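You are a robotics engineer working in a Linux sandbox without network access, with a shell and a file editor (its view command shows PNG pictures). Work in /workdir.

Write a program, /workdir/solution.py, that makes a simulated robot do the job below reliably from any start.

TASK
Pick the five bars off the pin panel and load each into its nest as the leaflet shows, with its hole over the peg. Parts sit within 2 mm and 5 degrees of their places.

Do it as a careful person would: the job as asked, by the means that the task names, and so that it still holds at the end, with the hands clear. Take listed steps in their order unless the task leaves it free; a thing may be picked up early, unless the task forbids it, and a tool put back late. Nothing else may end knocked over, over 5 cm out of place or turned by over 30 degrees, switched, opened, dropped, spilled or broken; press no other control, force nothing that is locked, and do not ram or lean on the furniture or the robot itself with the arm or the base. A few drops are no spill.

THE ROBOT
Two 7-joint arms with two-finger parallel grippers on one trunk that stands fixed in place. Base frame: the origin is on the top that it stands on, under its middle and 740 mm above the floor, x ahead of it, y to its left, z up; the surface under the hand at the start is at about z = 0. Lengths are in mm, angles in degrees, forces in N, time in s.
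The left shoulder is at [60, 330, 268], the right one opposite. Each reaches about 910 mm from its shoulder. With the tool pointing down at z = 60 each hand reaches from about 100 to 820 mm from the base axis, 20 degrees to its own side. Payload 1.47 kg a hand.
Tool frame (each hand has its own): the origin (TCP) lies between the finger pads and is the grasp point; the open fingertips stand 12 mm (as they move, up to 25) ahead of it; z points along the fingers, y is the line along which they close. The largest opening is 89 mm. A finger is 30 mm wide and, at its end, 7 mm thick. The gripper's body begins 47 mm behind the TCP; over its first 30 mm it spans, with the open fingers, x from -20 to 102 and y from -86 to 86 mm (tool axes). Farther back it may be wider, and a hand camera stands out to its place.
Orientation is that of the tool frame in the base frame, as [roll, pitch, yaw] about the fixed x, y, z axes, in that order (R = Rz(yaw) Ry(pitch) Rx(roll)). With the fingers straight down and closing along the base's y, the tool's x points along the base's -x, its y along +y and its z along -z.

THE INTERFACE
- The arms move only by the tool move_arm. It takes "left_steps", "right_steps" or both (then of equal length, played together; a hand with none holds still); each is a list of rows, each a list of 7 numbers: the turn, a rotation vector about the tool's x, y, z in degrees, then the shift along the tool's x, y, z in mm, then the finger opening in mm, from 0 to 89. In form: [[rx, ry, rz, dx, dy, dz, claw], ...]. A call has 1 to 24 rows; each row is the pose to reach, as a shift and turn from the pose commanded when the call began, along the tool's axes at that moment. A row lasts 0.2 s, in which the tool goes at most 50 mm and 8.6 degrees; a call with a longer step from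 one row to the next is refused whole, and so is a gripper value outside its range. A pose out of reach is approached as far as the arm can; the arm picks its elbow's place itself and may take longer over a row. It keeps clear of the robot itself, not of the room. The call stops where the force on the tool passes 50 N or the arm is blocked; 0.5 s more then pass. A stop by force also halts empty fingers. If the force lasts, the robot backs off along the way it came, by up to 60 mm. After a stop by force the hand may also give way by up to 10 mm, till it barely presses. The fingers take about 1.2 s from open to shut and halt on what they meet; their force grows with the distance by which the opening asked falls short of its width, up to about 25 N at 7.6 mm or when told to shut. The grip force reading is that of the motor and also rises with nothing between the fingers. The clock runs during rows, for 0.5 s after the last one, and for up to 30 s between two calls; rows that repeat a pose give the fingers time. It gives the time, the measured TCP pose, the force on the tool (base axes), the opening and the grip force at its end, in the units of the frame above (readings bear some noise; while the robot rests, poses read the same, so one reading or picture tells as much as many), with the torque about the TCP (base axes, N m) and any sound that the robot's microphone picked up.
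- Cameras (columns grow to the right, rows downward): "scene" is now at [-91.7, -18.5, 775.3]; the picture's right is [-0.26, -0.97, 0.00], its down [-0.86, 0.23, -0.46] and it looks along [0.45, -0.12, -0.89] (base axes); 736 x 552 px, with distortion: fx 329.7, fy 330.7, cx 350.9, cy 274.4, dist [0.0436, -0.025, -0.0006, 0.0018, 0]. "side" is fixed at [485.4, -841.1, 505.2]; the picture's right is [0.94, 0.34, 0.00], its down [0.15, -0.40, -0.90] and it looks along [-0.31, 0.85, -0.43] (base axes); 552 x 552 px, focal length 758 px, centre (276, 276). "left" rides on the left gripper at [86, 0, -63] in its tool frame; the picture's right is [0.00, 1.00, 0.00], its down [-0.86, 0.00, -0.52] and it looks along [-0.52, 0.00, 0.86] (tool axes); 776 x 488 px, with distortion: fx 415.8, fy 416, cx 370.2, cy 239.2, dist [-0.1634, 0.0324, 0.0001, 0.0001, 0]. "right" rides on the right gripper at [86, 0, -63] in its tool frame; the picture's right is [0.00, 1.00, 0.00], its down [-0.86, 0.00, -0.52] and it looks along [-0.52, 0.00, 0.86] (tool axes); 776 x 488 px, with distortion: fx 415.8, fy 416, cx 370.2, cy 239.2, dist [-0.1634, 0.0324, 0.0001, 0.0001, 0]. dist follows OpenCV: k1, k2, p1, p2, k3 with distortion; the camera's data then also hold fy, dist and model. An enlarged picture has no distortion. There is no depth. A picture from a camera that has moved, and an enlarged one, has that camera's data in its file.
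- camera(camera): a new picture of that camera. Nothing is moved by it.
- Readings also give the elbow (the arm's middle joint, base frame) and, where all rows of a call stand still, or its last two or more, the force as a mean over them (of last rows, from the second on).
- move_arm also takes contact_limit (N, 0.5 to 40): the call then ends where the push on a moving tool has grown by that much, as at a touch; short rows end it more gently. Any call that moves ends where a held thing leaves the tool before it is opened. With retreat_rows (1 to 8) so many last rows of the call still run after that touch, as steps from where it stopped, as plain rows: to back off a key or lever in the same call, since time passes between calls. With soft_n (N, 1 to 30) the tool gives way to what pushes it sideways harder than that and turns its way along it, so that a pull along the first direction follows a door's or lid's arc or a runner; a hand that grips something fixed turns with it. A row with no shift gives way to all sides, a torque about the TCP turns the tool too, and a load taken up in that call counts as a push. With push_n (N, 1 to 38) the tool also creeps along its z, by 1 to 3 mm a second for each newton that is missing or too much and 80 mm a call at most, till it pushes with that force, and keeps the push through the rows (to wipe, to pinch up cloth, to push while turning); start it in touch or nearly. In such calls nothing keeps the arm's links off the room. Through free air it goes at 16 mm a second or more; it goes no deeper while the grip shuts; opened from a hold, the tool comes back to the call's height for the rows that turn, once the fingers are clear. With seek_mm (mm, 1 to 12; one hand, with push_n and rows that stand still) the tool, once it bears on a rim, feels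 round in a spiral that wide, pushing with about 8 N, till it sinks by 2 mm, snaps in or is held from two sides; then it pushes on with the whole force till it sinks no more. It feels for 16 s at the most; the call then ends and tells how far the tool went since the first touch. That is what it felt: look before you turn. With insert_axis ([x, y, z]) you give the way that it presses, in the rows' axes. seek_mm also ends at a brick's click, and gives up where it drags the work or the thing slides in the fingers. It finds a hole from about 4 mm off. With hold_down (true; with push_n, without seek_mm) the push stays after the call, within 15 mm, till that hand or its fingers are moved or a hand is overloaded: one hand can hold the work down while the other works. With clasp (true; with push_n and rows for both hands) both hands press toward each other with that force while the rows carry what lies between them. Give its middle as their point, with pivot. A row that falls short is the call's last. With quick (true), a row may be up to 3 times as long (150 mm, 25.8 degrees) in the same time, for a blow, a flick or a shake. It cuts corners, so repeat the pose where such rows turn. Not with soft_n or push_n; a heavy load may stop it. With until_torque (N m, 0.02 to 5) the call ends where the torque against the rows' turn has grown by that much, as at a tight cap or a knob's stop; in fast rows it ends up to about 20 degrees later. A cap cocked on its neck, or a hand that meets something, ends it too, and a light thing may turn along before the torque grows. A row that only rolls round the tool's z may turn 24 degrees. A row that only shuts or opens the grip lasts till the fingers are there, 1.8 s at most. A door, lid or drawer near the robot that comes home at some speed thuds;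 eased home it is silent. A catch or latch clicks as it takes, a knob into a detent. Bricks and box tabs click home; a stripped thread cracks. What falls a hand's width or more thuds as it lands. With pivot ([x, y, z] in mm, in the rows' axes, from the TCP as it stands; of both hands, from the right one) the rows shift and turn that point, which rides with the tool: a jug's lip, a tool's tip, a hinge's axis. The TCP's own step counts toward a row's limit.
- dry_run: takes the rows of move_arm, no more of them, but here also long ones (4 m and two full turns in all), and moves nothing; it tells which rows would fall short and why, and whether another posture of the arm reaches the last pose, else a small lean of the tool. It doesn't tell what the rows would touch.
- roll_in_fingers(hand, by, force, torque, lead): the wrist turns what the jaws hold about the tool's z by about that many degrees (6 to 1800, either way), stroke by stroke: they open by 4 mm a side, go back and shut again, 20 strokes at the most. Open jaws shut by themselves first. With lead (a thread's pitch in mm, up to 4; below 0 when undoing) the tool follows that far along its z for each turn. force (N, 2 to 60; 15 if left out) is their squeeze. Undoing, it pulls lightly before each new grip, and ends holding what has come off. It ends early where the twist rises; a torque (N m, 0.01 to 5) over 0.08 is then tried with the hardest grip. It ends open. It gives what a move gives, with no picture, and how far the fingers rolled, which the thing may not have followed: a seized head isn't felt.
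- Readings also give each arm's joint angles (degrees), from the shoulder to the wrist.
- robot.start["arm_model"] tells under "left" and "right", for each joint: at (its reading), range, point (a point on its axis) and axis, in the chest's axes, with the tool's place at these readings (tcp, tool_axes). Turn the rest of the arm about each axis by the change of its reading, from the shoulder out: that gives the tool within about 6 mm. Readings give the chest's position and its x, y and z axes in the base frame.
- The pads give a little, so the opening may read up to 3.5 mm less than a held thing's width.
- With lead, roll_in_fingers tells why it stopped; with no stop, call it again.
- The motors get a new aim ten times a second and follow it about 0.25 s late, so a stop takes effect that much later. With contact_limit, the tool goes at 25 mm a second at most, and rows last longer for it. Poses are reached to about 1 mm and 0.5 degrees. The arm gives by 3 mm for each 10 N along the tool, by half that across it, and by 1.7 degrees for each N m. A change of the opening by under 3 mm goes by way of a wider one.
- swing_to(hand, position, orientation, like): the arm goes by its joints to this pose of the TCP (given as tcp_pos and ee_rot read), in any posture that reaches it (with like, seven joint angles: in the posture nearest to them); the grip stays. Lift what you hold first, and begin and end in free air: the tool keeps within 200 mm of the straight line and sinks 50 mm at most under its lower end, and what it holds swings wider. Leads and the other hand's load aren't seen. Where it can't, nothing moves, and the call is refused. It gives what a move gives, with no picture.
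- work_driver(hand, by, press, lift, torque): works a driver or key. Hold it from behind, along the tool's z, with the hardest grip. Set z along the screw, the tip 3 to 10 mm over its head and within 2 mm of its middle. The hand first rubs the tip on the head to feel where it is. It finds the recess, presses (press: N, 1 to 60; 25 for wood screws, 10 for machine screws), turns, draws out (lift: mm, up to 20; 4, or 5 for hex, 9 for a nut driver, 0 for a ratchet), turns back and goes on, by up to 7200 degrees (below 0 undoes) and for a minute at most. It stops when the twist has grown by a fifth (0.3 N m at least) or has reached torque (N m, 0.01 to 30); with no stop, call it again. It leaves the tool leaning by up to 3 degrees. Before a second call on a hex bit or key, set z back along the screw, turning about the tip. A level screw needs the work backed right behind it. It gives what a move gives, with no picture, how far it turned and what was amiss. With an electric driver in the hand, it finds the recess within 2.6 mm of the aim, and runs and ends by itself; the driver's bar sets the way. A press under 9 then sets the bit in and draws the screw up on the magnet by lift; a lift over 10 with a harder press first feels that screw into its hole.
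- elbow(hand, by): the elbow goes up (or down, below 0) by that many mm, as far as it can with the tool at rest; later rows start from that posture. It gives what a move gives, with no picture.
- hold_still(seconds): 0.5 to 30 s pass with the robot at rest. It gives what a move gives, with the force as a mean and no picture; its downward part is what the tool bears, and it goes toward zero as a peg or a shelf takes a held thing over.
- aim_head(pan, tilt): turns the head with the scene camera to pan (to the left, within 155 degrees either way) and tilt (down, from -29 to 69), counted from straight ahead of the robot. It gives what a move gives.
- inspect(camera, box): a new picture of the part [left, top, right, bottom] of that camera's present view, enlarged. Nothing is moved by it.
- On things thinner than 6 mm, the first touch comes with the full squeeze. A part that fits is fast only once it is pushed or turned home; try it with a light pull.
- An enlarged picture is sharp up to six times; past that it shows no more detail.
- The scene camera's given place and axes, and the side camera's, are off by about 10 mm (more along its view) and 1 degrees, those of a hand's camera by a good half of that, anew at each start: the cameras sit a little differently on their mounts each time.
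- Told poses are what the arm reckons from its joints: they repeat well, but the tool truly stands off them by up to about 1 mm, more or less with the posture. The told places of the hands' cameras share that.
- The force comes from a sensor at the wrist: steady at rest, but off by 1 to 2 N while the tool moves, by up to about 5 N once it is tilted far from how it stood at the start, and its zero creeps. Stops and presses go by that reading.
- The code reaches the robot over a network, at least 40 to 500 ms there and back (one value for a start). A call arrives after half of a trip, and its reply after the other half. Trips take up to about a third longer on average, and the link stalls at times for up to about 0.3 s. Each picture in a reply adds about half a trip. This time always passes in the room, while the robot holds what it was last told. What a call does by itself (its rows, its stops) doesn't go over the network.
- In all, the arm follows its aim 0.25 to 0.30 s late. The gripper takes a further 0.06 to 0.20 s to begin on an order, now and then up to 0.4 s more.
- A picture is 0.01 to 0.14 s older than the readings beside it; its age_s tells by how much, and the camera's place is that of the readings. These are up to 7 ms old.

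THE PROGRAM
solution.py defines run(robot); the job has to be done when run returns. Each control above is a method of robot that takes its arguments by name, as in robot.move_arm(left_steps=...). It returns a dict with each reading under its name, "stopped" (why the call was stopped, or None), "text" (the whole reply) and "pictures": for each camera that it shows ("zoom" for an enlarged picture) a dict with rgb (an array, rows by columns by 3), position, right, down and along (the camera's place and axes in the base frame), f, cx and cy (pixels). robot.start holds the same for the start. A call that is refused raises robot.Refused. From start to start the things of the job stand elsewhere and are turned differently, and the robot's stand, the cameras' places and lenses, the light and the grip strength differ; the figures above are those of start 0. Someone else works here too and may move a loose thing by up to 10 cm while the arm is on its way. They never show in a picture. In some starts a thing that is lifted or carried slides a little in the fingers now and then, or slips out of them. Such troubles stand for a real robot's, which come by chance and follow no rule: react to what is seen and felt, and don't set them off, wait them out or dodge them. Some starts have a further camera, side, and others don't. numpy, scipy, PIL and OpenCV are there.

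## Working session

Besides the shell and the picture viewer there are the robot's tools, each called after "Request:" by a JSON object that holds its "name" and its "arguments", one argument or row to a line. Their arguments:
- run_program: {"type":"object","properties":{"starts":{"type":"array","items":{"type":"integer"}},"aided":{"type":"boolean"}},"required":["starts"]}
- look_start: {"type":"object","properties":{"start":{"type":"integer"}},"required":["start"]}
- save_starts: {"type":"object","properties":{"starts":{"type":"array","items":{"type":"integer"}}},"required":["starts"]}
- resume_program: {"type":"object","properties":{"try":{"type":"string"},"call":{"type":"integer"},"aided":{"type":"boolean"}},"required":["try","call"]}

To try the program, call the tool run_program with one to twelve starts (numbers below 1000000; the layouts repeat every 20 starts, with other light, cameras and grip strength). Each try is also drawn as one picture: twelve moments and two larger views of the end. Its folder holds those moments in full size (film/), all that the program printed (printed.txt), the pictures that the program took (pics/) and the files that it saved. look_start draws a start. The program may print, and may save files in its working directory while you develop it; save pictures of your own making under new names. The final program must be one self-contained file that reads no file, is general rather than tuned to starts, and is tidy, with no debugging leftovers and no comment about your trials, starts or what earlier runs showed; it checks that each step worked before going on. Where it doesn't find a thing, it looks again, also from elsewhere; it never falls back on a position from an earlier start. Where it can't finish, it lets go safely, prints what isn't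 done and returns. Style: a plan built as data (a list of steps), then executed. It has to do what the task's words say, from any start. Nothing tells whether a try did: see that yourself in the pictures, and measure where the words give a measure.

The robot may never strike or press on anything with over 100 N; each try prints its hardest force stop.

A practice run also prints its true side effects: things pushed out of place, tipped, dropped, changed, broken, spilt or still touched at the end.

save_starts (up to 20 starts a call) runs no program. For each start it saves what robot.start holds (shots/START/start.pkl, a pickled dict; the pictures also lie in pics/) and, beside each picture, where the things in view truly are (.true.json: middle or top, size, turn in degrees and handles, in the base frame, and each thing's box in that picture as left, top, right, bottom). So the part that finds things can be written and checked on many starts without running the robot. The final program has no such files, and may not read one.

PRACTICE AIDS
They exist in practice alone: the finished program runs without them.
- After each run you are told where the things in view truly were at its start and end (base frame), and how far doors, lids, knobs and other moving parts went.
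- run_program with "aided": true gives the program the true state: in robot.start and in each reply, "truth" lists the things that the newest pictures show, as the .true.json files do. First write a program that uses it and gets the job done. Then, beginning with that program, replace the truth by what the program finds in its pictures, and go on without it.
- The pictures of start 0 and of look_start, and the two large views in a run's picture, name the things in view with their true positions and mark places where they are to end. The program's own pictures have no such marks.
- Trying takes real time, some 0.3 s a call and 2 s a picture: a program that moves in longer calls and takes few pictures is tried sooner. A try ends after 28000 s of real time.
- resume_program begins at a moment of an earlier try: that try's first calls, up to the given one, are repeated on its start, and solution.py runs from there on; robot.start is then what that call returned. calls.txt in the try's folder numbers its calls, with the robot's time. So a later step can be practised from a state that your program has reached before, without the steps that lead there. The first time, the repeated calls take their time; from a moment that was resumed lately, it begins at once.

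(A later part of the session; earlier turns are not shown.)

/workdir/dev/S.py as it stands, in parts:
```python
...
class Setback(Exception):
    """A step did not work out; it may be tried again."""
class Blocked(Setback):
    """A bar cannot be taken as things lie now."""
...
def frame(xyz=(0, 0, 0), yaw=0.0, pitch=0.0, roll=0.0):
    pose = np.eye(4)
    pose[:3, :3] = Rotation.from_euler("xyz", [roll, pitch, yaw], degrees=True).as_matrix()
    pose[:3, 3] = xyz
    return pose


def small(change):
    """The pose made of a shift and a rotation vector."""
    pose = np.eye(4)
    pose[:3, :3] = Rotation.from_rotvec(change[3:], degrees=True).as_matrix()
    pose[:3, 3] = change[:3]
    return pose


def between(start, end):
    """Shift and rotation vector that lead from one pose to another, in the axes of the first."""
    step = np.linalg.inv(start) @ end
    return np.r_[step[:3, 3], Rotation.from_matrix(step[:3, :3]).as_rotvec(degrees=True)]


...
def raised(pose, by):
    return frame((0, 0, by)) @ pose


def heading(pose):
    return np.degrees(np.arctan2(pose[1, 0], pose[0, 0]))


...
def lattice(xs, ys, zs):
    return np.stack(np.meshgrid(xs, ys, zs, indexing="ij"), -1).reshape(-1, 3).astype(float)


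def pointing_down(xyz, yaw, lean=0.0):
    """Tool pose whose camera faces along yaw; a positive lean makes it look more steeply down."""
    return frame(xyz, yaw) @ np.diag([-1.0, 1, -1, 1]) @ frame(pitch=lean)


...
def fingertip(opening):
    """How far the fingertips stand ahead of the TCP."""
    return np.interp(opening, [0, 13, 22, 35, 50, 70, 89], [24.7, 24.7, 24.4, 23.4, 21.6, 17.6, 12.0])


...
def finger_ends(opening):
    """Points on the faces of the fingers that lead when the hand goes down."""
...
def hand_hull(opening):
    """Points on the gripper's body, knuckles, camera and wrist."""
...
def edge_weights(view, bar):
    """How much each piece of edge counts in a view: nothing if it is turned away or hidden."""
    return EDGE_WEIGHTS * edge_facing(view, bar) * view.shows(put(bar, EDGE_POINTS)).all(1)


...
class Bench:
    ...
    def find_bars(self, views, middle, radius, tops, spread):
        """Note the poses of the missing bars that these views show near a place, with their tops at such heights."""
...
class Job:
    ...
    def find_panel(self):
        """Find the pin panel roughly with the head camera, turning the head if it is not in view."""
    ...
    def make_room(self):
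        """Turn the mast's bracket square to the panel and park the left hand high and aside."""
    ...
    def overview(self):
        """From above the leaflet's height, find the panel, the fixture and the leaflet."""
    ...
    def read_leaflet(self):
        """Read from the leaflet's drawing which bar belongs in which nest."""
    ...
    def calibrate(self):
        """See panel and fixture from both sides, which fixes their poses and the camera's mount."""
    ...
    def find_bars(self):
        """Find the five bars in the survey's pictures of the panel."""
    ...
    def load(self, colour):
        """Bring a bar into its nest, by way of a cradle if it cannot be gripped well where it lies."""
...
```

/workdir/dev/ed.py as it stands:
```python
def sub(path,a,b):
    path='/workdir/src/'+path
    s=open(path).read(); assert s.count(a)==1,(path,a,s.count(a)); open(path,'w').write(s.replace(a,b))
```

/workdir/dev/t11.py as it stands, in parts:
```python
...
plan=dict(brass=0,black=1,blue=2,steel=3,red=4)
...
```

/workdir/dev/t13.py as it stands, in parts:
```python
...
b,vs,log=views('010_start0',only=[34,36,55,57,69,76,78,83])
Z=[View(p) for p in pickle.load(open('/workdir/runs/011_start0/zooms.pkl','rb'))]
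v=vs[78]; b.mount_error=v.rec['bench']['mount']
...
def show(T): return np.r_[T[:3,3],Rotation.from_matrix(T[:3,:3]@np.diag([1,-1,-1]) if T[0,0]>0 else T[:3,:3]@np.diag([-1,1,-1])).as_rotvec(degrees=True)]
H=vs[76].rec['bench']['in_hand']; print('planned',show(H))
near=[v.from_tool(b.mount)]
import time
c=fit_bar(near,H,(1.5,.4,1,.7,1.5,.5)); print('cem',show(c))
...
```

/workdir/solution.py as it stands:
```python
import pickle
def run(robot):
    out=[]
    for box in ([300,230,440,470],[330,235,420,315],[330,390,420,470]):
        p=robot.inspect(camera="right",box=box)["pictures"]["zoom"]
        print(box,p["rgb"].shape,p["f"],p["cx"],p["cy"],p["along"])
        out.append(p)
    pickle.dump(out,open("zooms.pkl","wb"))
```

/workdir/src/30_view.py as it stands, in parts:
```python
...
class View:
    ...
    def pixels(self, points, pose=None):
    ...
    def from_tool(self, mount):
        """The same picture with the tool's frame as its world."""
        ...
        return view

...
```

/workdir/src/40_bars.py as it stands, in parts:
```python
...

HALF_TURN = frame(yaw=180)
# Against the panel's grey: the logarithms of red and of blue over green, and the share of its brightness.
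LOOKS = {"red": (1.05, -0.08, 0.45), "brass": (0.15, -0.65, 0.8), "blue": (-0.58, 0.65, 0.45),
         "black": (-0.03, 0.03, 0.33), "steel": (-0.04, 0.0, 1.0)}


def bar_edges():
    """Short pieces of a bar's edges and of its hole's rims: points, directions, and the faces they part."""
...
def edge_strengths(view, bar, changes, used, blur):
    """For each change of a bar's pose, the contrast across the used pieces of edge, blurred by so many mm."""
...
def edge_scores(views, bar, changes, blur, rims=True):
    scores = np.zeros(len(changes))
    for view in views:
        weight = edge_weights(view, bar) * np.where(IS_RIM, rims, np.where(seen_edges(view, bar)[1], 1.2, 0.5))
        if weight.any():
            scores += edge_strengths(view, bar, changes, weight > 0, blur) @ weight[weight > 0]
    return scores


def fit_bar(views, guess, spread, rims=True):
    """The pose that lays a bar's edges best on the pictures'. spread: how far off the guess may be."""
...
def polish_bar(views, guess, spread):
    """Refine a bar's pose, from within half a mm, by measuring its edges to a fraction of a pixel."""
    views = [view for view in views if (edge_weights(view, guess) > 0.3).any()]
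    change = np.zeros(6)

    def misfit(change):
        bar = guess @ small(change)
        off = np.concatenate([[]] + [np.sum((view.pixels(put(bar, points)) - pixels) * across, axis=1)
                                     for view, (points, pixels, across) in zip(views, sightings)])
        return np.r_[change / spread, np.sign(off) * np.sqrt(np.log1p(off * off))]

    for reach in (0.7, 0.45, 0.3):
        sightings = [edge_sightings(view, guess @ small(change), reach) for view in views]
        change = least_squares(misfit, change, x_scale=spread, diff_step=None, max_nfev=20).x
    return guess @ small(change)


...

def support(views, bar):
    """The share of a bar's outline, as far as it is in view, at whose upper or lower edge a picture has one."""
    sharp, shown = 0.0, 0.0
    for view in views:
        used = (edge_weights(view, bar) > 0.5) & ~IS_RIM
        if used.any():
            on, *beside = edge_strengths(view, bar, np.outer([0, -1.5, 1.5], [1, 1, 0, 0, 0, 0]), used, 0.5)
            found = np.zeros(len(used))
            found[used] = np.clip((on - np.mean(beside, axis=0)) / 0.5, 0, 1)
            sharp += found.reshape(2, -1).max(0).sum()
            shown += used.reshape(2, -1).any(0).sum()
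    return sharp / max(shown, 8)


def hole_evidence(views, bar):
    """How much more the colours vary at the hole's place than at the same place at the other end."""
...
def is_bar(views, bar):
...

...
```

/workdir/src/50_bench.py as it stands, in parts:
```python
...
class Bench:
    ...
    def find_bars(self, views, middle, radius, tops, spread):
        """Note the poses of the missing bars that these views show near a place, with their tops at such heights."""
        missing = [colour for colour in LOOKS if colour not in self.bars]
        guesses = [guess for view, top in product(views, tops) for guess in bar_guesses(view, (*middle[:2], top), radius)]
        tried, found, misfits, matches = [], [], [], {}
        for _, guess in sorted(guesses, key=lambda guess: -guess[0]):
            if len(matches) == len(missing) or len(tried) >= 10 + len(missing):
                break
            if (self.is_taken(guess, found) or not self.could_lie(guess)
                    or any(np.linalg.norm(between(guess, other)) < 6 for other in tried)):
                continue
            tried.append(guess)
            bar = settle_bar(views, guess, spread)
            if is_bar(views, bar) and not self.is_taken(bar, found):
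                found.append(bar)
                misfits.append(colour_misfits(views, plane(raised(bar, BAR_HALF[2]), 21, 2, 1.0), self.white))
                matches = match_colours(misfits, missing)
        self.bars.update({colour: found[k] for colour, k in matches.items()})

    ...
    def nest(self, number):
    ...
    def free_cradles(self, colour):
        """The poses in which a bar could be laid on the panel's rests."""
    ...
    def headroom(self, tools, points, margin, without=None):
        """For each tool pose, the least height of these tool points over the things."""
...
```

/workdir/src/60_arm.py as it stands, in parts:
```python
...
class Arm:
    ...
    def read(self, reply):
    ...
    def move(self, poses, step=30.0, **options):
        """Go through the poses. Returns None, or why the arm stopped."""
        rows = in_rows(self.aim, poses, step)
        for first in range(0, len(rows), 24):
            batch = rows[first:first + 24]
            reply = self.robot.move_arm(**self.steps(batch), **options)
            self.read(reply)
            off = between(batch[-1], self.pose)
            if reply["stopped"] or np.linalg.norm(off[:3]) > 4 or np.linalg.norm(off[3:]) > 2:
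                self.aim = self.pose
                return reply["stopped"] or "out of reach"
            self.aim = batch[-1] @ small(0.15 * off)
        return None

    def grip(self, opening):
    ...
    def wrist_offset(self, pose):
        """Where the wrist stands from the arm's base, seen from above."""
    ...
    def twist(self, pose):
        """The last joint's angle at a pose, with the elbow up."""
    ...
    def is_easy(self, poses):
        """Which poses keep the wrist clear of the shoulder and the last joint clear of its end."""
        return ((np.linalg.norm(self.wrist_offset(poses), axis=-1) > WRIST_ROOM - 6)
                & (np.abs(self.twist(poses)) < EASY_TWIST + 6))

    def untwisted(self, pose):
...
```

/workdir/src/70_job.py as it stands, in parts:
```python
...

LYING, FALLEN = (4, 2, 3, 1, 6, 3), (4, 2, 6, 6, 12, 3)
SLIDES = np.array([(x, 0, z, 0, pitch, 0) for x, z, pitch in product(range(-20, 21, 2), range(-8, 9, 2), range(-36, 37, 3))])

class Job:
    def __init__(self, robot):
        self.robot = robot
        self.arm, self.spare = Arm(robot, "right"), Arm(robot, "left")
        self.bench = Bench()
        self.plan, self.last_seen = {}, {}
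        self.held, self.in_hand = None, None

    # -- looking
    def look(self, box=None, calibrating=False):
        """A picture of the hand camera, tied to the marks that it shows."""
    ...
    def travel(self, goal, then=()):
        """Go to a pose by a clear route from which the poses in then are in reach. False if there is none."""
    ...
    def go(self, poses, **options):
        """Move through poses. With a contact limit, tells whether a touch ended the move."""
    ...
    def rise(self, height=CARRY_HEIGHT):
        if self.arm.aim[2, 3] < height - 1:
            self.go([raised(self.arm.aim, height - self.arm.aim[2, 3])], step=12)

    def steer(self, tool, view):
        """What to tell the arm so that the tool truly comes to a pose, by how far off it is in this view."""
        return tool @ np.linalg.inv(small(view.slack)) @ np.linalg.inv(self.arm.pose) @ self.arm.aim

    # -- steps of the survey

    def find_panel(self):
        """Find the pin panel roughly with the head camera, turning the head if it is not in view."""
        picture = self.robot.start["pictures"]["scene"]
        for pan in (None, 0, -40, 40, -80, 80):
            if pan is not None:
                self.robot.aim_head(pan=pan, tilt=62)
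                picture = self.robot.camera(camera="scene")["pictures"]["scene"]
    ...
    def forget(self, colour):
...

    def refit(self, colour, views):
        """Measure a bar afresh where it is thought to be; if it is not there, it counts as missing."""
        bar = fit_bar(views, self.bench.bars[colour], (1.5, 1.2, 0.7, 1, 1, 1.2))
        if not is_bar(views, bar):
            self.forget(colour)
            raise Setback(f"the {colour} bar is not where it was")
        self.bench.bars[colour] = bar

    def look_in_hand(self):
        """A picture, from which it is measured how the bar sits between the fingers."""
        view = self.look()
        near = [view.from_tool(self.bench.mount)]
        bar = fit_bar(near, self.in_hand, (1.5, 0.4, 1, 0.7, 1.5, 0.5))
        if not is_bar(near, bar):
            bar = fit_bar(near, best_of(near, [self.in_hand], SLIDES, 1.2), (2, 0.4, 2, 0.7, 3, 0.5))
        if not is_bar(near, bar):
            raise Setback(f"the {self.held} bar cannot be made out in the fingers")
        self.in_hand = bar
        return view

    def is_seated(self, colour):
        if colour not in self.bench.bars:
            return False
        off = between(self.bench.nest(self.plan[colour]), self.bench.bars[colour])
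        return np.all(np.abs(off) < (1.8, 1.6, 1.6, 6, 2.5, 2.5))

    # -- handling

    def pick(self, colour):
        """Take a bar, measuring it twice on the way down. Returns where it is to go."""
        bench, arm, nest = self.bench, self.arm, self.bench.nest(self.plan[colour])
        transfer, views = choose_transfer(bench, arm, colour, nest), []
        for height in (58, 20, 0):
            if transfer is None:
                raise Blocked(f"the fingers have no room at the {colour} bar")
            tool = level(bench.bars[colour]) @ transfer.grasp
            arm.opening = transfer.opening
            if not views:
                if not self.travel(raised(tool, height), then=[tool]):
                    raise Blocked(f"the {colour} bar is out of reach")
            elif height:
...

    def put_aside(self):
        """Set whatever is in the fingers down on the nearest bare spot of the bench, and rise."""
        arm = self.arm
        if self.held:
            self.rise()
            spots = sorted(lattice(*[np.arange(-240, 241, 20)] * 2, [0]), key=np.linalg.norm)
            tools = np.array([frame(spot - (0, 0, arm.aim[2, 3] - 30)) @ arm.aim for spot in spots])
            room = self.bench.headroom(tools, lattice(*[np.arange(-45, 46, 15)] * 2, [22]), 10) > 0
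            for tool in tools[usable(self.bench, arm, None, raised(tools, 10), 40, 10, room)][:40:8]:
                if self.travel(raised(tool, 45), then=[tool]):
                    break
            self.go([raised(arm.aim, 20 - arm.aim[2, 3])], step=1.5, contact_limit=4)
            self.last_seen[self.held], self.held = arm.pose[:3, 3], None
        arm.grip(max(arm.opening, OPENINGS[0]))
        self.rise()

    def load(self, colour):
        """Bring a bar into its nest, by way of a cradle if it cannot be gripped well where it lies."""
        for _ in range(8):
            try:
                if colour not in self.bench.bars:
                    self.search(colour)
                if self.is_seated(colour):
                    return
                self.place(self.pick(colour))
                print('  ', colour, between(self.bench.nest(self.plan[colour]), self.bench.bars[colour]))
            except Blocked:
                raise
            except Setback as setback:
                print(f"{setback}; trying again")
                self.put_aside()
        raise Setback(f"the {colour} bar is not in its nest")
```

```bash
cd /workdir/dev && python - <<'E'
from ed import sub
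A='60_arm.py'
sub(A,'''            if reply["stopped"] or np.linalg.norm(off[:3]) > 4 or np.linalg.norm(off[3:]) > 2:
                self.aim = self.pose
                return reply["stopped"] or "out of reach"
''','''            if reply["stopped"] or np.linalg.norm(off[:3]) > 4 or np.linalg.norm(off[3:]) > 2:
                self.aim = self.pose
                return reply["stopped"] or "the arm fell short"
''')
sub(A,'''        """Which poses keep the wrist clear of the shoulder and the last joint clear of its end."""
        return ((np.linalg.norm(self.wrist_offset(poses), axis=-1) > WRIST_ROOM - 6)
                & (np.abs(self.twist(poses)) < EASY_TWIST + 6))
''','''        """Which poses keep the wrist clear of the shoulder, and the elbow and last joint clear of their ends."""
        to_wrist = poses[:, :3, 3] - WRIST_BEHIND * poses[:, :3, 2] - self.base
        along = np.sum(to_wrist * poses[:, :3, 2], axis=1)
        span = np.hypot(np.sqrt(np.sum(to_wrist ** 2, axis=1) - along ** 2) - WRIST_OFFSET, along)
        return ((np.linalg.norm(to_wrist[:, :2], axis=1) > WRIST_ROOM - 6) & (span > TIGHTEST_FOLD)
                & (np.abs(self.twist(poses)) < EASY_TWIST + 6))
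''')
B='40_bars.py'
sub(B,'''def support(views, bar):''','''def rested(views, bar):
    """A fitted bar's pose, laid exactly level if it is about level on the bench, the panel, a cradle or a nest."""
    height = min(RESTING_HEIGHTS, key=lambda height: abs(height - bar[2, 3]))
    if abs(height - bar[2, 3]) < 2.5 and abs(bar[2, 0]) < 0.07 and abs(bar[2, 1]) < 0.2:
        return track_bar(views, frame((*bar[:2, 3], height), heading(bar)))
    return polish_bar(views, bar, TILTED)


def track_bar(views, bar):
    """Fit a bar that can only have slid on what it lies on."""
    return polish_bar(views, fit_bar(views, bar, SLID), SLID)


def fit_held_bar(views, guess):
    """Fit a bar that is between the fingers, about at the guess or else slid and tipped from there."""
    scores = edge_scores(views, guess, SLIDES, 0.7)
    starts = [guess]
    for _ in range(5):
        slide = SLIDES[scores.argmax()]
        starts.append(guess @ small(slide))
        scores[np.abs(SLIDES - slide).max(1) < 3.5] = 0
    bars = [polish_bar(views, fit_bar(views, start, np.multiply(HELD, leeway)), HELD)
            for start, leeway in zip(starts, [0.15] + [0.4] * 5)]
    sharpness = [edge_scores(views, bar, np.zeros((1, 6)), 0.1)[0] for bar in bars]
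    return bars[np.argmax(np.add(sharpness, [2] + [0] * 5))]


def support(views, bar):''')
sub(B,'''HALF_TURN = frame(yaw=180)
''','''HALF_TURN = frame(yaw=180)
RESTING_HEIGHTS = BAR_HALF[2] + np.array([0, PANEL_TOP, REST_TOP, NEST_FLOOR])
# How far off the guess of a bar's pose may be: along and about its x, y and z.
LYING, FALLEN, TILTED = (4, 2, 3, 1, 6, 3), (4, 2, 6, 6, 12, 3), (1, 1, 1, 1, 2, 1)
SLID, HELD = (1.5, 1.2, 0.05, 0.1, 0.1, 1.2), (2, 0.4, 2, 0.7, 3, 0.7)
SLIDES = np.array([(x, 0, z, 0, pitch, 0) for x, z, pitch in product(range(-15, 16), range(-7, 8), np.arange(-30, 31, 1.5))])
''')
sub(B,'''            scores += edge_strengths(view, bar, changes, weight > 0, blur) @ weight[weight > 0]''',
'''            scores += edge_strengths(view, bar, changes, weight > 0, blur) @ weight[weight > 0]''')
sub(B,"x_scale=spread, diff_step=None, max_nfev=20","x_scale=spread, max_nfev=20")
sub('50_bench.py','''                found.append(bar)
''','''                found.append(rested(views, bar))
''')
E
cat > ../src/65_grips.py <<'E'
# ---------------------------------------------------------------- choosing a grip

Transfer = namedtuple("Transfer", "grasp opening goal")
OPENINGS = (22.0, 18.0)


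def grasps_with(least_depth):
    """Tool poses in a bar's frame, the best first: deep, upright and at the middle.

    Both corners of each fingertip reach at least least_depth below the bar's top.
    """
    ranked = []
    for facing, lean, along, depth in product((0, 180), range(-18, 19, 3), np.arange(-21, 22, 1.5), (10, 7.5, 5, 4.2, 3.5)):
        if depth - FINGER_HALF_WIDTH * abs(np.tan(np.radians(lean))) >= least_depth:
            tool = pointing_down((along, 0, BAR_HALF[2] - depth), facing, lean) @ frame((0, 0, -fingertip(13)))
            ranked.append((abs(along) + 0.4 * abs(lean) + 20 / (depth - 2.5) + facing / 1000, tool))
    return np.array([tool for _, tool in sorted(ranked, key=lambda grasp: grasp[0])])


FIRM_GRASPS, ALL_GRASPS = grasps_with(1.5), grasps_with(-2)


def usable(bench, arm, colour, tools, opening, margin):
    """Which of these tool poses the arm takes with ease, with fingers and body clear of all other things."""
    fine = arm.is_easy(tools)
    for points, aside, above in ((finger_ends(opening), margin, 0.6), (hand_hull(opening), 4, 4)):
        if fine.any():
            fine[fine] = bench.headroom(tools[fine], points, aside, colour) > above
    return fine


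def choose_transfer(bench, arm, colour, nest):
    """How to take a bar and where to: its nest, or else a cradle from which it can be taken there."""
    def fitting(grasps, bar, opening, margin):
        return grasps[usable(bench, arm, colour, bar @ grasps, opening, margin)]

    bar = bench.bars[colour]
    cradles = sorted(bench.free_cradles(colour), key=lambda cradle: np.linalg.norm((cradle - bar)[:3, 3]) // 50)
    last_grasps = fitting(FIRM_GRASPS, nest, OPENINGS[-1], 1.6)
    for grasps, margins in ((FIRM_GRASPS, (2.6, 1.6)), (ALL_GRASPS, (1.6, 0.8))):
        takes = [(fitting(grasps, bar, opening, margin), opening, margin) for margin, opening in product(margins, OPENINGS)]
        for goal, (found, opening, margin) in product([nest] + cradles, takes):
            found = fitting(found, goal, opening, margin)
            if len(found) and (goal is nest or len(fitting(last_grasps, goal, OPENINGS[-1], 1.6))):
                return Transfer(found[0], opening, goal)
    return None


E
python - <<'E'
from ed import sub
J='70_job.py'
s=open('/workdir/src/'+J).read()
a=s.index("LYING, FALLEN = "); b=s.index("class Job:")
s=s[:a].rstrip()+"\nGRIP_GATE, PLACE_GATE = 15.0, 11.5\n\n\n"+s[b:]
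a=s.index("    def steer("); b=s.index("    # -- steps of the survey")
s=s[:a]+'''    def close_in(self, tool, view):
        """Bring the tool truly to a pose, by how far off it reads in this view.

        The joints stick a little, but alike whenever they come the same way. So the tool always
        comes from above, and does so again with its aim corrected until it is there.
        """
        arm, wanted = self.arm, tool @ np.linalg.inv(small(view.slack))
        for _ in range(4):
            miss = between(wanted, arm.pose)
            if np.linalg.norm(miss[:2]) < 0.35 and abs(miss[2]) < 1 and np.linalg.norm(miss[3:]) < 0.9:
                break
            self.go([raised(wanted, 7), raised(wanted, 3), wanted], step=9)
            arm.aim = frame(arm.pose[:3, 3] - arm.aim[:3, 3]) @ arm.aim
        return wanted

    def lower(self, gate, by, limit):
        """Go straight down from a pose until something is touched. Returns how far down the tool came."""
        goal = frame(gate[:3, 3] - self.arm.aim[:3, 3]) @ self.arm.aim
        self.go([raised(goal, -by)], step=1.0, contact_limit=limit)
        return gate[2, 3] - self.arm.pose[2, 3]

'''+s[b:]
a=s.index("    def refit("); b=s.index("    def put_aside(")
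s=s[:a]+'''    def refit(self, colour, views):
        """Measure a bar afresh where it is thought to be; if it is not there, it counts as missing."""
        bar = track_bar(views, self.bench.bars[colour])
        print('   refit', colour, between(self.bench.bars[colour], bar), round(support(views, bar), 2), round(hole_evidence(views, bar), 2))
        if not is_bar(views, bar):
            self.forget(colour)
            raise Setback(f"the {colour} bar is not where it was")
        self.bench.bars[colour] = bar

    def look_in_hand(self):
        """Measure how the bar sits between the fingers. Returns the picture of the surroundings."""
        view = self.look()
        whole = view.from_tool(self.bench.mount)
        corners = whole.pixels(put(self.in_hand, BAR_HULL))
        zoom = self.look(box=np.clip(np.r_[corners.min(0) - 25, corners.max(0) + 25], 0, np.tile(view.size, 2)))
        near = [whole, zoom.from_tool(self.bench.mount)]
        bar = fit_held_bar(near, self.in_hand)
        print('   hand', self.held, between(self.in_hand, bar), round(support(near, bar), 2), round(hole_evidence(near, bar), 2), view.slack)
        if not is_bar(near, bar):
            raise Setback(f"the {self.held} bar cannot be made out in the fingers")
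        self.in_hand = bar
        return view

    def is_seated(self, colour):
        if colour not in self.bench.bars:
            return False
        off = between(self.bench.nest(self.plan[colour]), self.bench.bars[colour])
        return np.all(np.abs(off) < (1.8, 1.6, 1.6, 6, 2.5, 2.5))

    # -- handling

    def pick(self, colour):
        """Take a bar, measuring it twice on the way down. Returns where it is to go."""
        bench, arm = self.bench, self.arm
        transfer = choose_transfer(bench, arm, colour, bench.nest(self.plan[colour]))
        if transfer is None:
            raise Blocked(f"the fingers have no room at the {colour} bar")
        print('  pick', colour, 'z', round(bench.bars[colour][2, 3], 1), 'tip', put(transfer.grasp, [0, 0, 24.7]), 'lean', round(np.degrees(np.arcsin(transfer.grasp[0, 2]))), transfer.opening, 'to', transfer.goal[:3, 3])
        arm.opening, tool = transfer.opening, bench.bars[colour] @ transfer.grasp
        if not self.travel(raised(tool, 58), then=[tool]):
            raise Blocked(f"the {colour} bar is out of reach")
        views = []
        for _ in range(2):
            views.append(self.look())
            self.refit(colour, views)
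            tool = bench.bars[colour] @ transfer.grasp
            if not usable(bench, arm, colour, tool[None], transfer.opening, 0.4)[0]:
                raise Setback(f"the {colour} bar has shifted")
            gate = self.close_in(raised(tool, GRIP_GATE), views[-1])
        if self.lower(gate, GRIP_GATE, 5) < GRIP_GATE - 1.5:
            for other in [other for other, bar in bench.bars.items() if np.linalg.norm((bar - tool)[:2, 3]) < 80]:
                self.forget(other)
            raise Setback(f"the fingers met something beside the {colour} bar")
        arm.grip(0)
        off = between(np.linalg.inv(transfer.grasp), np.linalg.inv(arm.pose @ small(views[-1].slack)) @ bench.bars[colour])
        print('   grip', off, arm.gap)
        self.forget(colour)
        if not 10.5 < arm.gap < 14.5:
            raise Setback(f"the fingers closed to {arm.gap} mm on the {colour} bar")
        self.held, self.in_hand = colour, np.linalg.inv(transfer.grasp) @ small(off * (1, 0, 1, 0, 1, 0))
        self.go([raised(arm.aim, 16)], step=4)
        self.rise()
        return transfer.goal

    def tool_for(self, goal):
        """The tool's pose when the held bar is at a goal."""
        return goal @ np.linalg.inv(self.in_hand)

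    def room_to_let_go(self, goal):
        """The widest opening with which the fingers can let the held bar go at a goal, if any."""
        return next((o for o in OPENINGS if usable(self.bench, self.arm, self.held, self.tool_for(goal)[None], o, 0.4)[0]), None)

    def place(self, goal):
        """Lower the held bar into a nest or a cradle, and let it go once it is down."""
        arm, colour = self.arm, self.held
        if not self.travel(raised(self.tool_for(goal), 42), then=[self.tool_for(goal)]):
            raise Setback(f"the place for the {colour} bar is out of reach")
        view = self.look_in_hand()
        for nudge in (0, 0, 1.3, -1.3):
            above = raised(goal @ frame((nudge, 0, 0)), PLACE_GATE)
            for _ in range(3):
                opening, tool = self.room_to_let_go(goal), self.tool_for(above)
                if opening is None:
                    raise Setback(f"the {colour} bar sits too far off in the fingers")
                self.close_in(tool, view)
                view = self.look_in_hand()
                if np.linalg.norm(between(tool, self.tool_for(above))) < 1.5:
                    break
            gate = self.close_in(self.tool_for(above), view)
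            down = self.lower(gate, PLACE_GATE + 2.5, 7)
            print('   down', round(down - PLACE_GATE, 1), between(gate, arm.pose))
            if down > PLACE_GATE - 3:
                self.let_go(goal, opening)
                return
            self.go([raised(arm.aim, down + 3)], step=4)
        raise Setback(f"the {colour} bar does not go down into its place")

    def let_go(self, expected, opening):
        """Open, rise, and measure where the bar has come to lie."""
        colour, self.held = self.held, None
        self.bench.bars[colour] = expected
        self.arm.grip(opening)
        self.go([raised(self.arm.aim, 16)], step=4)
        self.rise(self.arm.aim[2, 3] + 34)
        self.refit(colour, [self.look()])

'''+s[b:]
s=s.replace('''            room = self.bench.headroom(tools, lattice(*[np.arange(-45, 46, 15)] * 2, [22]), 10) > 0
            for tool in tools[usable(self.bench, arm, None, raised(tools, 10), 40, 10, room)][:40:8]:''','''            tools = tools[self.bench.headroom(tools, lattice(*[np.arange(-45, 46, 15)] * 2, [22]), 10) > 0]
            for tool in tools[usable(self.bench, arm, None, raised(tools, 10), 40, 10)][:40:8]:''')
s=s.replace('''                print('  ', colour, between(self.bench.nest(self.plan[colour]), self.bench.bars[colour]))\n''','')
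open('/workdir/src/'+J,'w').write(s)
E
cat >> t13.py <<'E'
t=time.time(); print(show(fit_held_bar(near+Z[:1],H)),time.time()-t)
for d in ((5,0,2,0,7,0),(-7,0,-3,0,-13,0),(2,0,0,0,0,0),(0,0,3,0,0,0)):
    print(show(fit_held_bar(near+Z[:1],H@small(np.array(d)))))
print(between(N,track_bar([vs[83]],N)))
E
python t13.py | tail -6; python t11.py
```

```text
[-0.71  0.   17.54 -0.24 -4.5   0.28] 1.5828907489776611
[ 9.67 -0.48 10.58 -0.67 -3.19 -0.52]
[ 5.2  -0.15 16.42  0.01 -9.14  0.79]
[ 0.51 -0.04 17.26 -0.25 -5.35  0.33]
[ 9.66 -0.48 10.59 -0.67 -3.19 -0.51]
[ 0.09  0.39  0.03 -0.   -0.1   0.09]
009_start1 5 4.6 [{'red': np.int64(4), 'brass': np.int64(0), 'blue': np.int64(2), 'black': np.int64(1), 'steel': np.int64(3)}]
    blue 0.1s z 34.0 along 0.0 depth 10.0 lean -3 facing 180 open 22.0 nest
    brass 0.1s z 34.0 along 0.0 depth 10.0 lean 6 facing -0 open 22.0 nest
    steel 0.1s z 33.9 along 0.0 depth 10.0 lean 0 facing -0 open 22.0 nest
    red 0.1s z 27.0 along 0.0 depth 3.5 lean 6 facing -0 open 22.0 nest
    black 0.2s z 27.0 along -7.5 depth 5.0 lean 0 facing -0 open 22.0 [ -5. 120.  34.]
009_start11 5 6.9 [{'red': np.int64(4), 'brass': np.int64(0), 'blue': np.int64(2), 'black': np.int64(1), 'steel': np.int64(3)}]
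    blue 0.1s z 34.0 along 0.0 depth 7.5 lean -12 facing 180 open 22.0 nest
    steel 0.2s z 33.9 along -1.5 depth 7.5 lean -15 facing 180 open 22.0 nest
    red 0.2s z 27.0 along -10.5 depth 5.0 lean 0 facing -0 open 22.0 [ -5. -60.  34.]
    brass 0.2s z 26.9 along 7.5 depth 5.0 lean 0 facing -0 open 22.0 [-5. 60. 34.]
    black 0.5s z 26.9 along 10.5 depth 5.0 lean 0 facing -0 open 22.0 [ -5. 120.  34.]
009_start12 5 6.7 [None]
    blue 0.1s z 33.9 along 0.0 depth 7.5 lean -12 facing 180 open 22.0 nest
    brass 0.2s z 33.9 along 0.0 depth 7.5 lean -12 facing 180 open 22.0 nest
    black 0.2s z 33.9 along -1.5 depth 7.5 lean -15 facing 180 open 22.0 nest
    red 0.2s z 33.9 along 0.0 depth 10.0 lean 0 facing -0 open 22.0 nest
    steel 0.7s z 26.9 along -10.5 depth 5.0 lean 0 facing -0 open 18.0 [ -5. 120.  34.]
009_start14 5 5.6 [None]
    steel 0.1s z 34.0 along 0.0 depth 10.0 lean -9 facing -0 open 22.0 nest
    black 0.1s z 34.0 along -1.5 depth 7.5 lean -15 facing 180 open 22.0 nest
    red 0.1s z 27.0 along 6.0 depth 3.5 lean 6 facing -0 open 22.0 [ 0.  0. 34.]
    blue 0.1s z 26.9 along -4.5 depth 5.0 lean 0 facing -0 open 22.0 [  0. -60.  34.]
    brass 0.1s z 26.9 along 9.0 depth 5.0 lean 0 facing -0 open 22.0 [-5. 60. 34.]
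009_start15 5 6.2 [None]
    blue 0.2s z 34.0 along 0.0 depth 7.5 lean -12 facing 180 open 22.0 nest
    brass 0.2s z 34.0 along 0.0 depth 10.0 lean 0 facing -0 open 22.0 nest
    black 0.2s z 33.9 along 0.0 depth 10.0 lean -9 facing -0 open 22.0 nest
    steel 0.2s z 33.9 along -1.5 depth 7.5 lean -15 facing 180 open 22.0 nest
    red 0.2s z 32.5 along -9.0 depth 5.0 lean 3 facing -0 open 22.0 [ -5. -60.  34.]
009_start16 5 5.2 [{'red': np.int64(4), 'brass': np.int64(0), 'blue': np.int64(2), 'black': np.int64(1), 'steel': np.int64(3)}]
    blue 0.1s z 34.0 along 0.0 depth 10.0 lean -3 facing 180 open 22.0 nest
    brass 0.1s z 34.0 along 0.0 depth 10.0 lean 3 facing -0 open 22.0 nest
    black 0.2s z 33.9 along 0.0 depth 10.0 lean 0 facing -0 open 22.0 nest
    steel 0.1s z 33.9 along 0.0 depth 10.0 lean 0 facing -0 open 22.0 nest
    red 0.1s z 27.0 along 10.5 depth 3.5 lean 6 facing -0 open 22.0 [ 5. -0. 34.]
009_start17 5 7.7 [{'red': np.int64(4), 'brass': np.int64(0), 'blue': np.int64(2), 'black': np.int64(1), 'steel': np.int64(3)}]
    blue 0.1s z 34.0 along 0.0 depth 7.5 lean -12 facing 180 open 22.0 nest
    red 0.2s z 33.9 along 0.0 depth 10.0 lean 0 facing -0 open 22.0 nest
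    black 0.2s z 33.9 along -1.5 depth 7.5 lean -15 facing 180 open 22.0 nest
    brass 0.2s z 33.9 along 0.0 depth 7.5 lean -12 facing 180 open 22.0 nest
    steel 0.2s z 26.8 along 0.0 depth 5.0 lean 0 facing -0 open 22.0 [  0. 120.  34.]
009_start18 5 5.7 [None]
    red 0.1s z 33.9 along 0.0 depth 10.0 lean 6 facing -0 open 22.0 nest
    blue 0.1s z 27.0 along 9.0 depth 3.5 lean -6 facing 180 open 22.0 [ -5. -60.  34.]
    black 0.2s z 27.0 along 1.5 depth 4.2 lean -3 facing -0 open 18.0 nest
    brass 0.1s z 27.0 along 9.0 depth 3.5 lean 6 facing -0 open 22.0 [ 5.  0. 34.]
    steel 0.1s z 26.9 along 0.0 depth 5.0 lean 0 facing -0 open 22.0 nest
009_start2 5 5.1 [{'red': np.int64(4), 'brass': np.int64(0), 'blue': np.int64(2), 'black': np.int64(1), 'steel': np.int64(3)}]
    red 0.1s z 34.0 along 0.0 depth 10.0 lean 6 facing -0 open 22.0 nest
    brass 0.1s z 32.3 along 10.5 depth 7.5 lean 12 facing -0 open 22.0 [  5. -60.  34.]
    blue 0.1s z 27.0 along 7.5 depth 3.5 lean -6 facing 180 open 22.0 [ -5. -60.  34.]
    steel 0.1s z 26.9 along 10.5 depth 3.5 lean 6 facing -0 open 22.0 [ 5.  0. 34.]
    black 0.2s z 26.9 along -10.5 depth 5.0 lean 0 facing 180 open 22.0 [ -5. 120.  34.]
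009_start3 5 6.0 [{'red': np.int64(4), 'brass': np.int64(0), 'blue': np.int64(2), 'black': np.int64(1), 'steel': np.int64(3)}]
    blue 0.1s z 34.0 along -7.5 depth 10.0 lean -3 facing 180 open 22.0 [   5. -120.   34.]
    black 0.2s z 34.0 along 0.0 depth 10.0 lean 0 facing -0 open 22.0 nest
    red 0.1s z 27.0 along -9.0 depth 3.5 lean 6 facing -0 open 22.0 [ -5. -60.  34.]
    steel 0.2s z 27.0 along 0.0 depth 5.0 lean 0 facing -0 open 22.0 nest
    brass 0.1s z 26.9 along -9.0 depth 3.5 lean 6 facing -0 open 22.0 [-5.  0. 34.]
009_start6 5 7.3 [None]
    blue 0.1s z 34.0 along 0.0 depth 7.5 lean -12 facing 180 open 22.0 nest
    steel 0.2s z 33.9 along 0.0 depth 10.0 lean -9 facing -0 open 22.0 nest
    black 0.2s z 32.5 along 10.5 depth 5.0 lean 0 facing -0 open 22.0 [ -5. 120.  34.]
    red 0.2s z 27.0 along 1.5 depth 5.0 lean 0 facing -0 open 18.0 nest
    brass 0.2s z 26.9 along -10.5 depth 5.0 lean 0 facing -0 open 22.0 [-5. 60. 34.]
009_start9 5 6.3 [None]
    red 0.2s z 34.0 along 0.0 depth 7.5 lean -12 facing 180 open 22.0 nest
    blue 0.2s z 34.0 along 0.0 depth 7.5 lean -12 facing 180 open 22.0 nest
    black 0.2s z 34.0 along 0.0 depth 10.0 lean -9 facing -0 open 22.0 nest
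    brass 0.3s z 33.9 along 6.0 depth 7.5 lean 6 facing -0 open 22.0 [ 0.  0. 34.]
    steel 0.2s z 33.9 along -1.5 depth 7.5 lean -15 facing 180 open 22.0 nest
```

```bash
cd /workdir/dev && cat > t14.py <<'E'
exec(open('t13.py').read().split("import time")[0])
near=[v.from_tool(b.mount)]+Z[:1]
T=polish_bar(near,fit_bar(near,H,(2,.05,.2,.1,.2,.1)),HELD); print('true',show(T))
def sc(B): return [round(edge_scores(near,B,np.zeros((1,6)),bl)[0],1) for bl in(0.1,0.35,0.7,1.2)],round(support(near,B),2),round(hole_evidence(near,B),2)
print(sc(T))
for d in ((0,0,0,0,0,0),(5,0,2,0,7,0),(-7,0,-3,0,-13,0),(2,0,0,0,0,0)):
    B=fit_held_bar(near,H@small(np.array(d))); print(show(B),sc(B))
s=edge_scores(near,H,SLIDES,0.7); o=np.argsort(-s)[:12]; print(np.c_[SLIDES[o],s[o]], between(H,T))
for vw in near:
  for B in (T,fit_held_bar(near,H)):
    w=edge_weights(vw,B); print(np.flatnonzero(w>0)); print(edge_strengths(vw,B,np.zeros((1,6)),w>0,0.1)[0].round(1))
E
python t14.py
```

```text
planned [ 0.37  0.   17.71  0.   -3.    0.  ]
true [-2.11  0.04 17.7  -0.23 -3.25  0.17]
([np.float64(38.4), np.float64(38.8), np.float64(37.4), np.float64(36.3)], np.float64(1.0), np.float32(1.88))
[-0.71  0.   17.54 -0.24 -4.5   0.28] ([np.float64(44.0), np.float64(47.4), np.float64(49.6), np.float64(50.1)], np.float64(0.85), np.float32(1.87))
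[ 9.67 -0.48 10.58 -0.67 -3.19 -0.52] ([np.float64(46.9), np.float64(50.0), np.float64(52.0), np.float64(50.2)], np.float64(0.92), np.float32(1.54))
[ 5.2  -0.15 16.42  0.01 -9.14  0.79] ([np.float64(42.3), np.float64(46.0), np.float64(48.7), np.float64(49.1)], np.float64(1.0), np.float32(1.02))
[ 0.51 -0.04 17.26 -0.25 -5.35  0.33] ([np.float64(43.7), np.float64(48.4), np.float64(51.4), np.float64(51.2)], np.float64(0.88), np.float32(1.84))
[[ 2.    0.   -2.    0.   -4.5   0.   51.2 ]
 [ 0.    0.    0.    0.   -3.    0.   51.14]
 [ 1.    0.   -1.    0.   -4.5   0.   50.92]
 [ 4.    0.   -2.    0.   -1.5   0.   50.78]
 [-1.    0.    1.    0.   -3.    0.   50.69]
 [ 3.    0.   -1.    0.   -1.5   0.   50.6 ]
 [ 5.    0.   -3.    0.   -3.    0.   50.5 ]
 [ 0.    0.    1.    0.   -1.5   0.   50.4 ]
 [ 1.    0.   -2.    0.   -6.    0.   50.4 ]
 [-4.    0.    0.    0.   -9.    0.   50.23]
 [ 3.    0.   -3.    0.   -6.    0.   50.16]
 [-1.    0.    2.    0.   -1.5   0.   50.11]] [ 2.47  0.04 -0.12  0.22 -0.25 -0.18]
[ 6  7 26 27 34 35 36 37 38 39]
[0.7 1.2 1.6 1.4 3.  3.  2.4 2.5 2.3 2.1]
[ 6  7 20 26 27 28 34 35 36 37 38 39]
[0.6 0.2 2.7 0.2 0.4 2.5 3.  3.  2.5 2.2 1.5 2.1]
[ 6  7 26 27 34 35 36 37 38 39]
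[1.9 0.9 2.  2.3 3.5 3.5 2.6 2.7 2.9 2.1]
[ 6  7 20 26 27 28 34 35 36 37 38 39]
[0.8 0.4 3.3 0.2 0.3 3.2 3.5 3.5 2.7 2.4 1.1 2.1]
```

```bash
cd /workdir/dev && python - <<'E'
from ed import sub
B='40_bars.py'
s=open('/workdir/src/'+B).read()
a=s.index("def fit_held_bar("); b=s.index("def support(")
s=s[:a]+'''def fit_held_bar(views, guess):
    """Fit a bar that is between the fingers, about at the guess or else slid and tipped from there."""
    return polish_bar(views, fit_bar(views, guess, (0.4, 0.2, 0.2, 0.2, 0.3, 0.2)), HELD)


'''+s[b:]
open('/workdir/src/'+B,'w').write(s)
E
cd .. && cat > dev/run_full.py <<'E'
def run(robot):
    j=Job(robot); j.find_panel(); j.make_room(); j.overview(); j.read_leaflet(); j.calibrate(); j.find_bars()
    print(list(j.bench.bars))
    todo=sorted(j.plan,key=lambda c:-j.bench.bars[c][2,3] if c in j.bench.bars else 0)
    for c in todo:
        try: j.load(c)
        except Setback as e: print('FAILED',e)
    j.rise(200)


E
cat > dev/build.sh <<'E'
cd /workdir && cat src/[0-9]*.py dev/run_full.py dev/tail_rec.py > solution.py && python -c "import ast;ast.parse(open('solution.py').read())"
E
sh dev/build.sh
```

```text
(no output)
```

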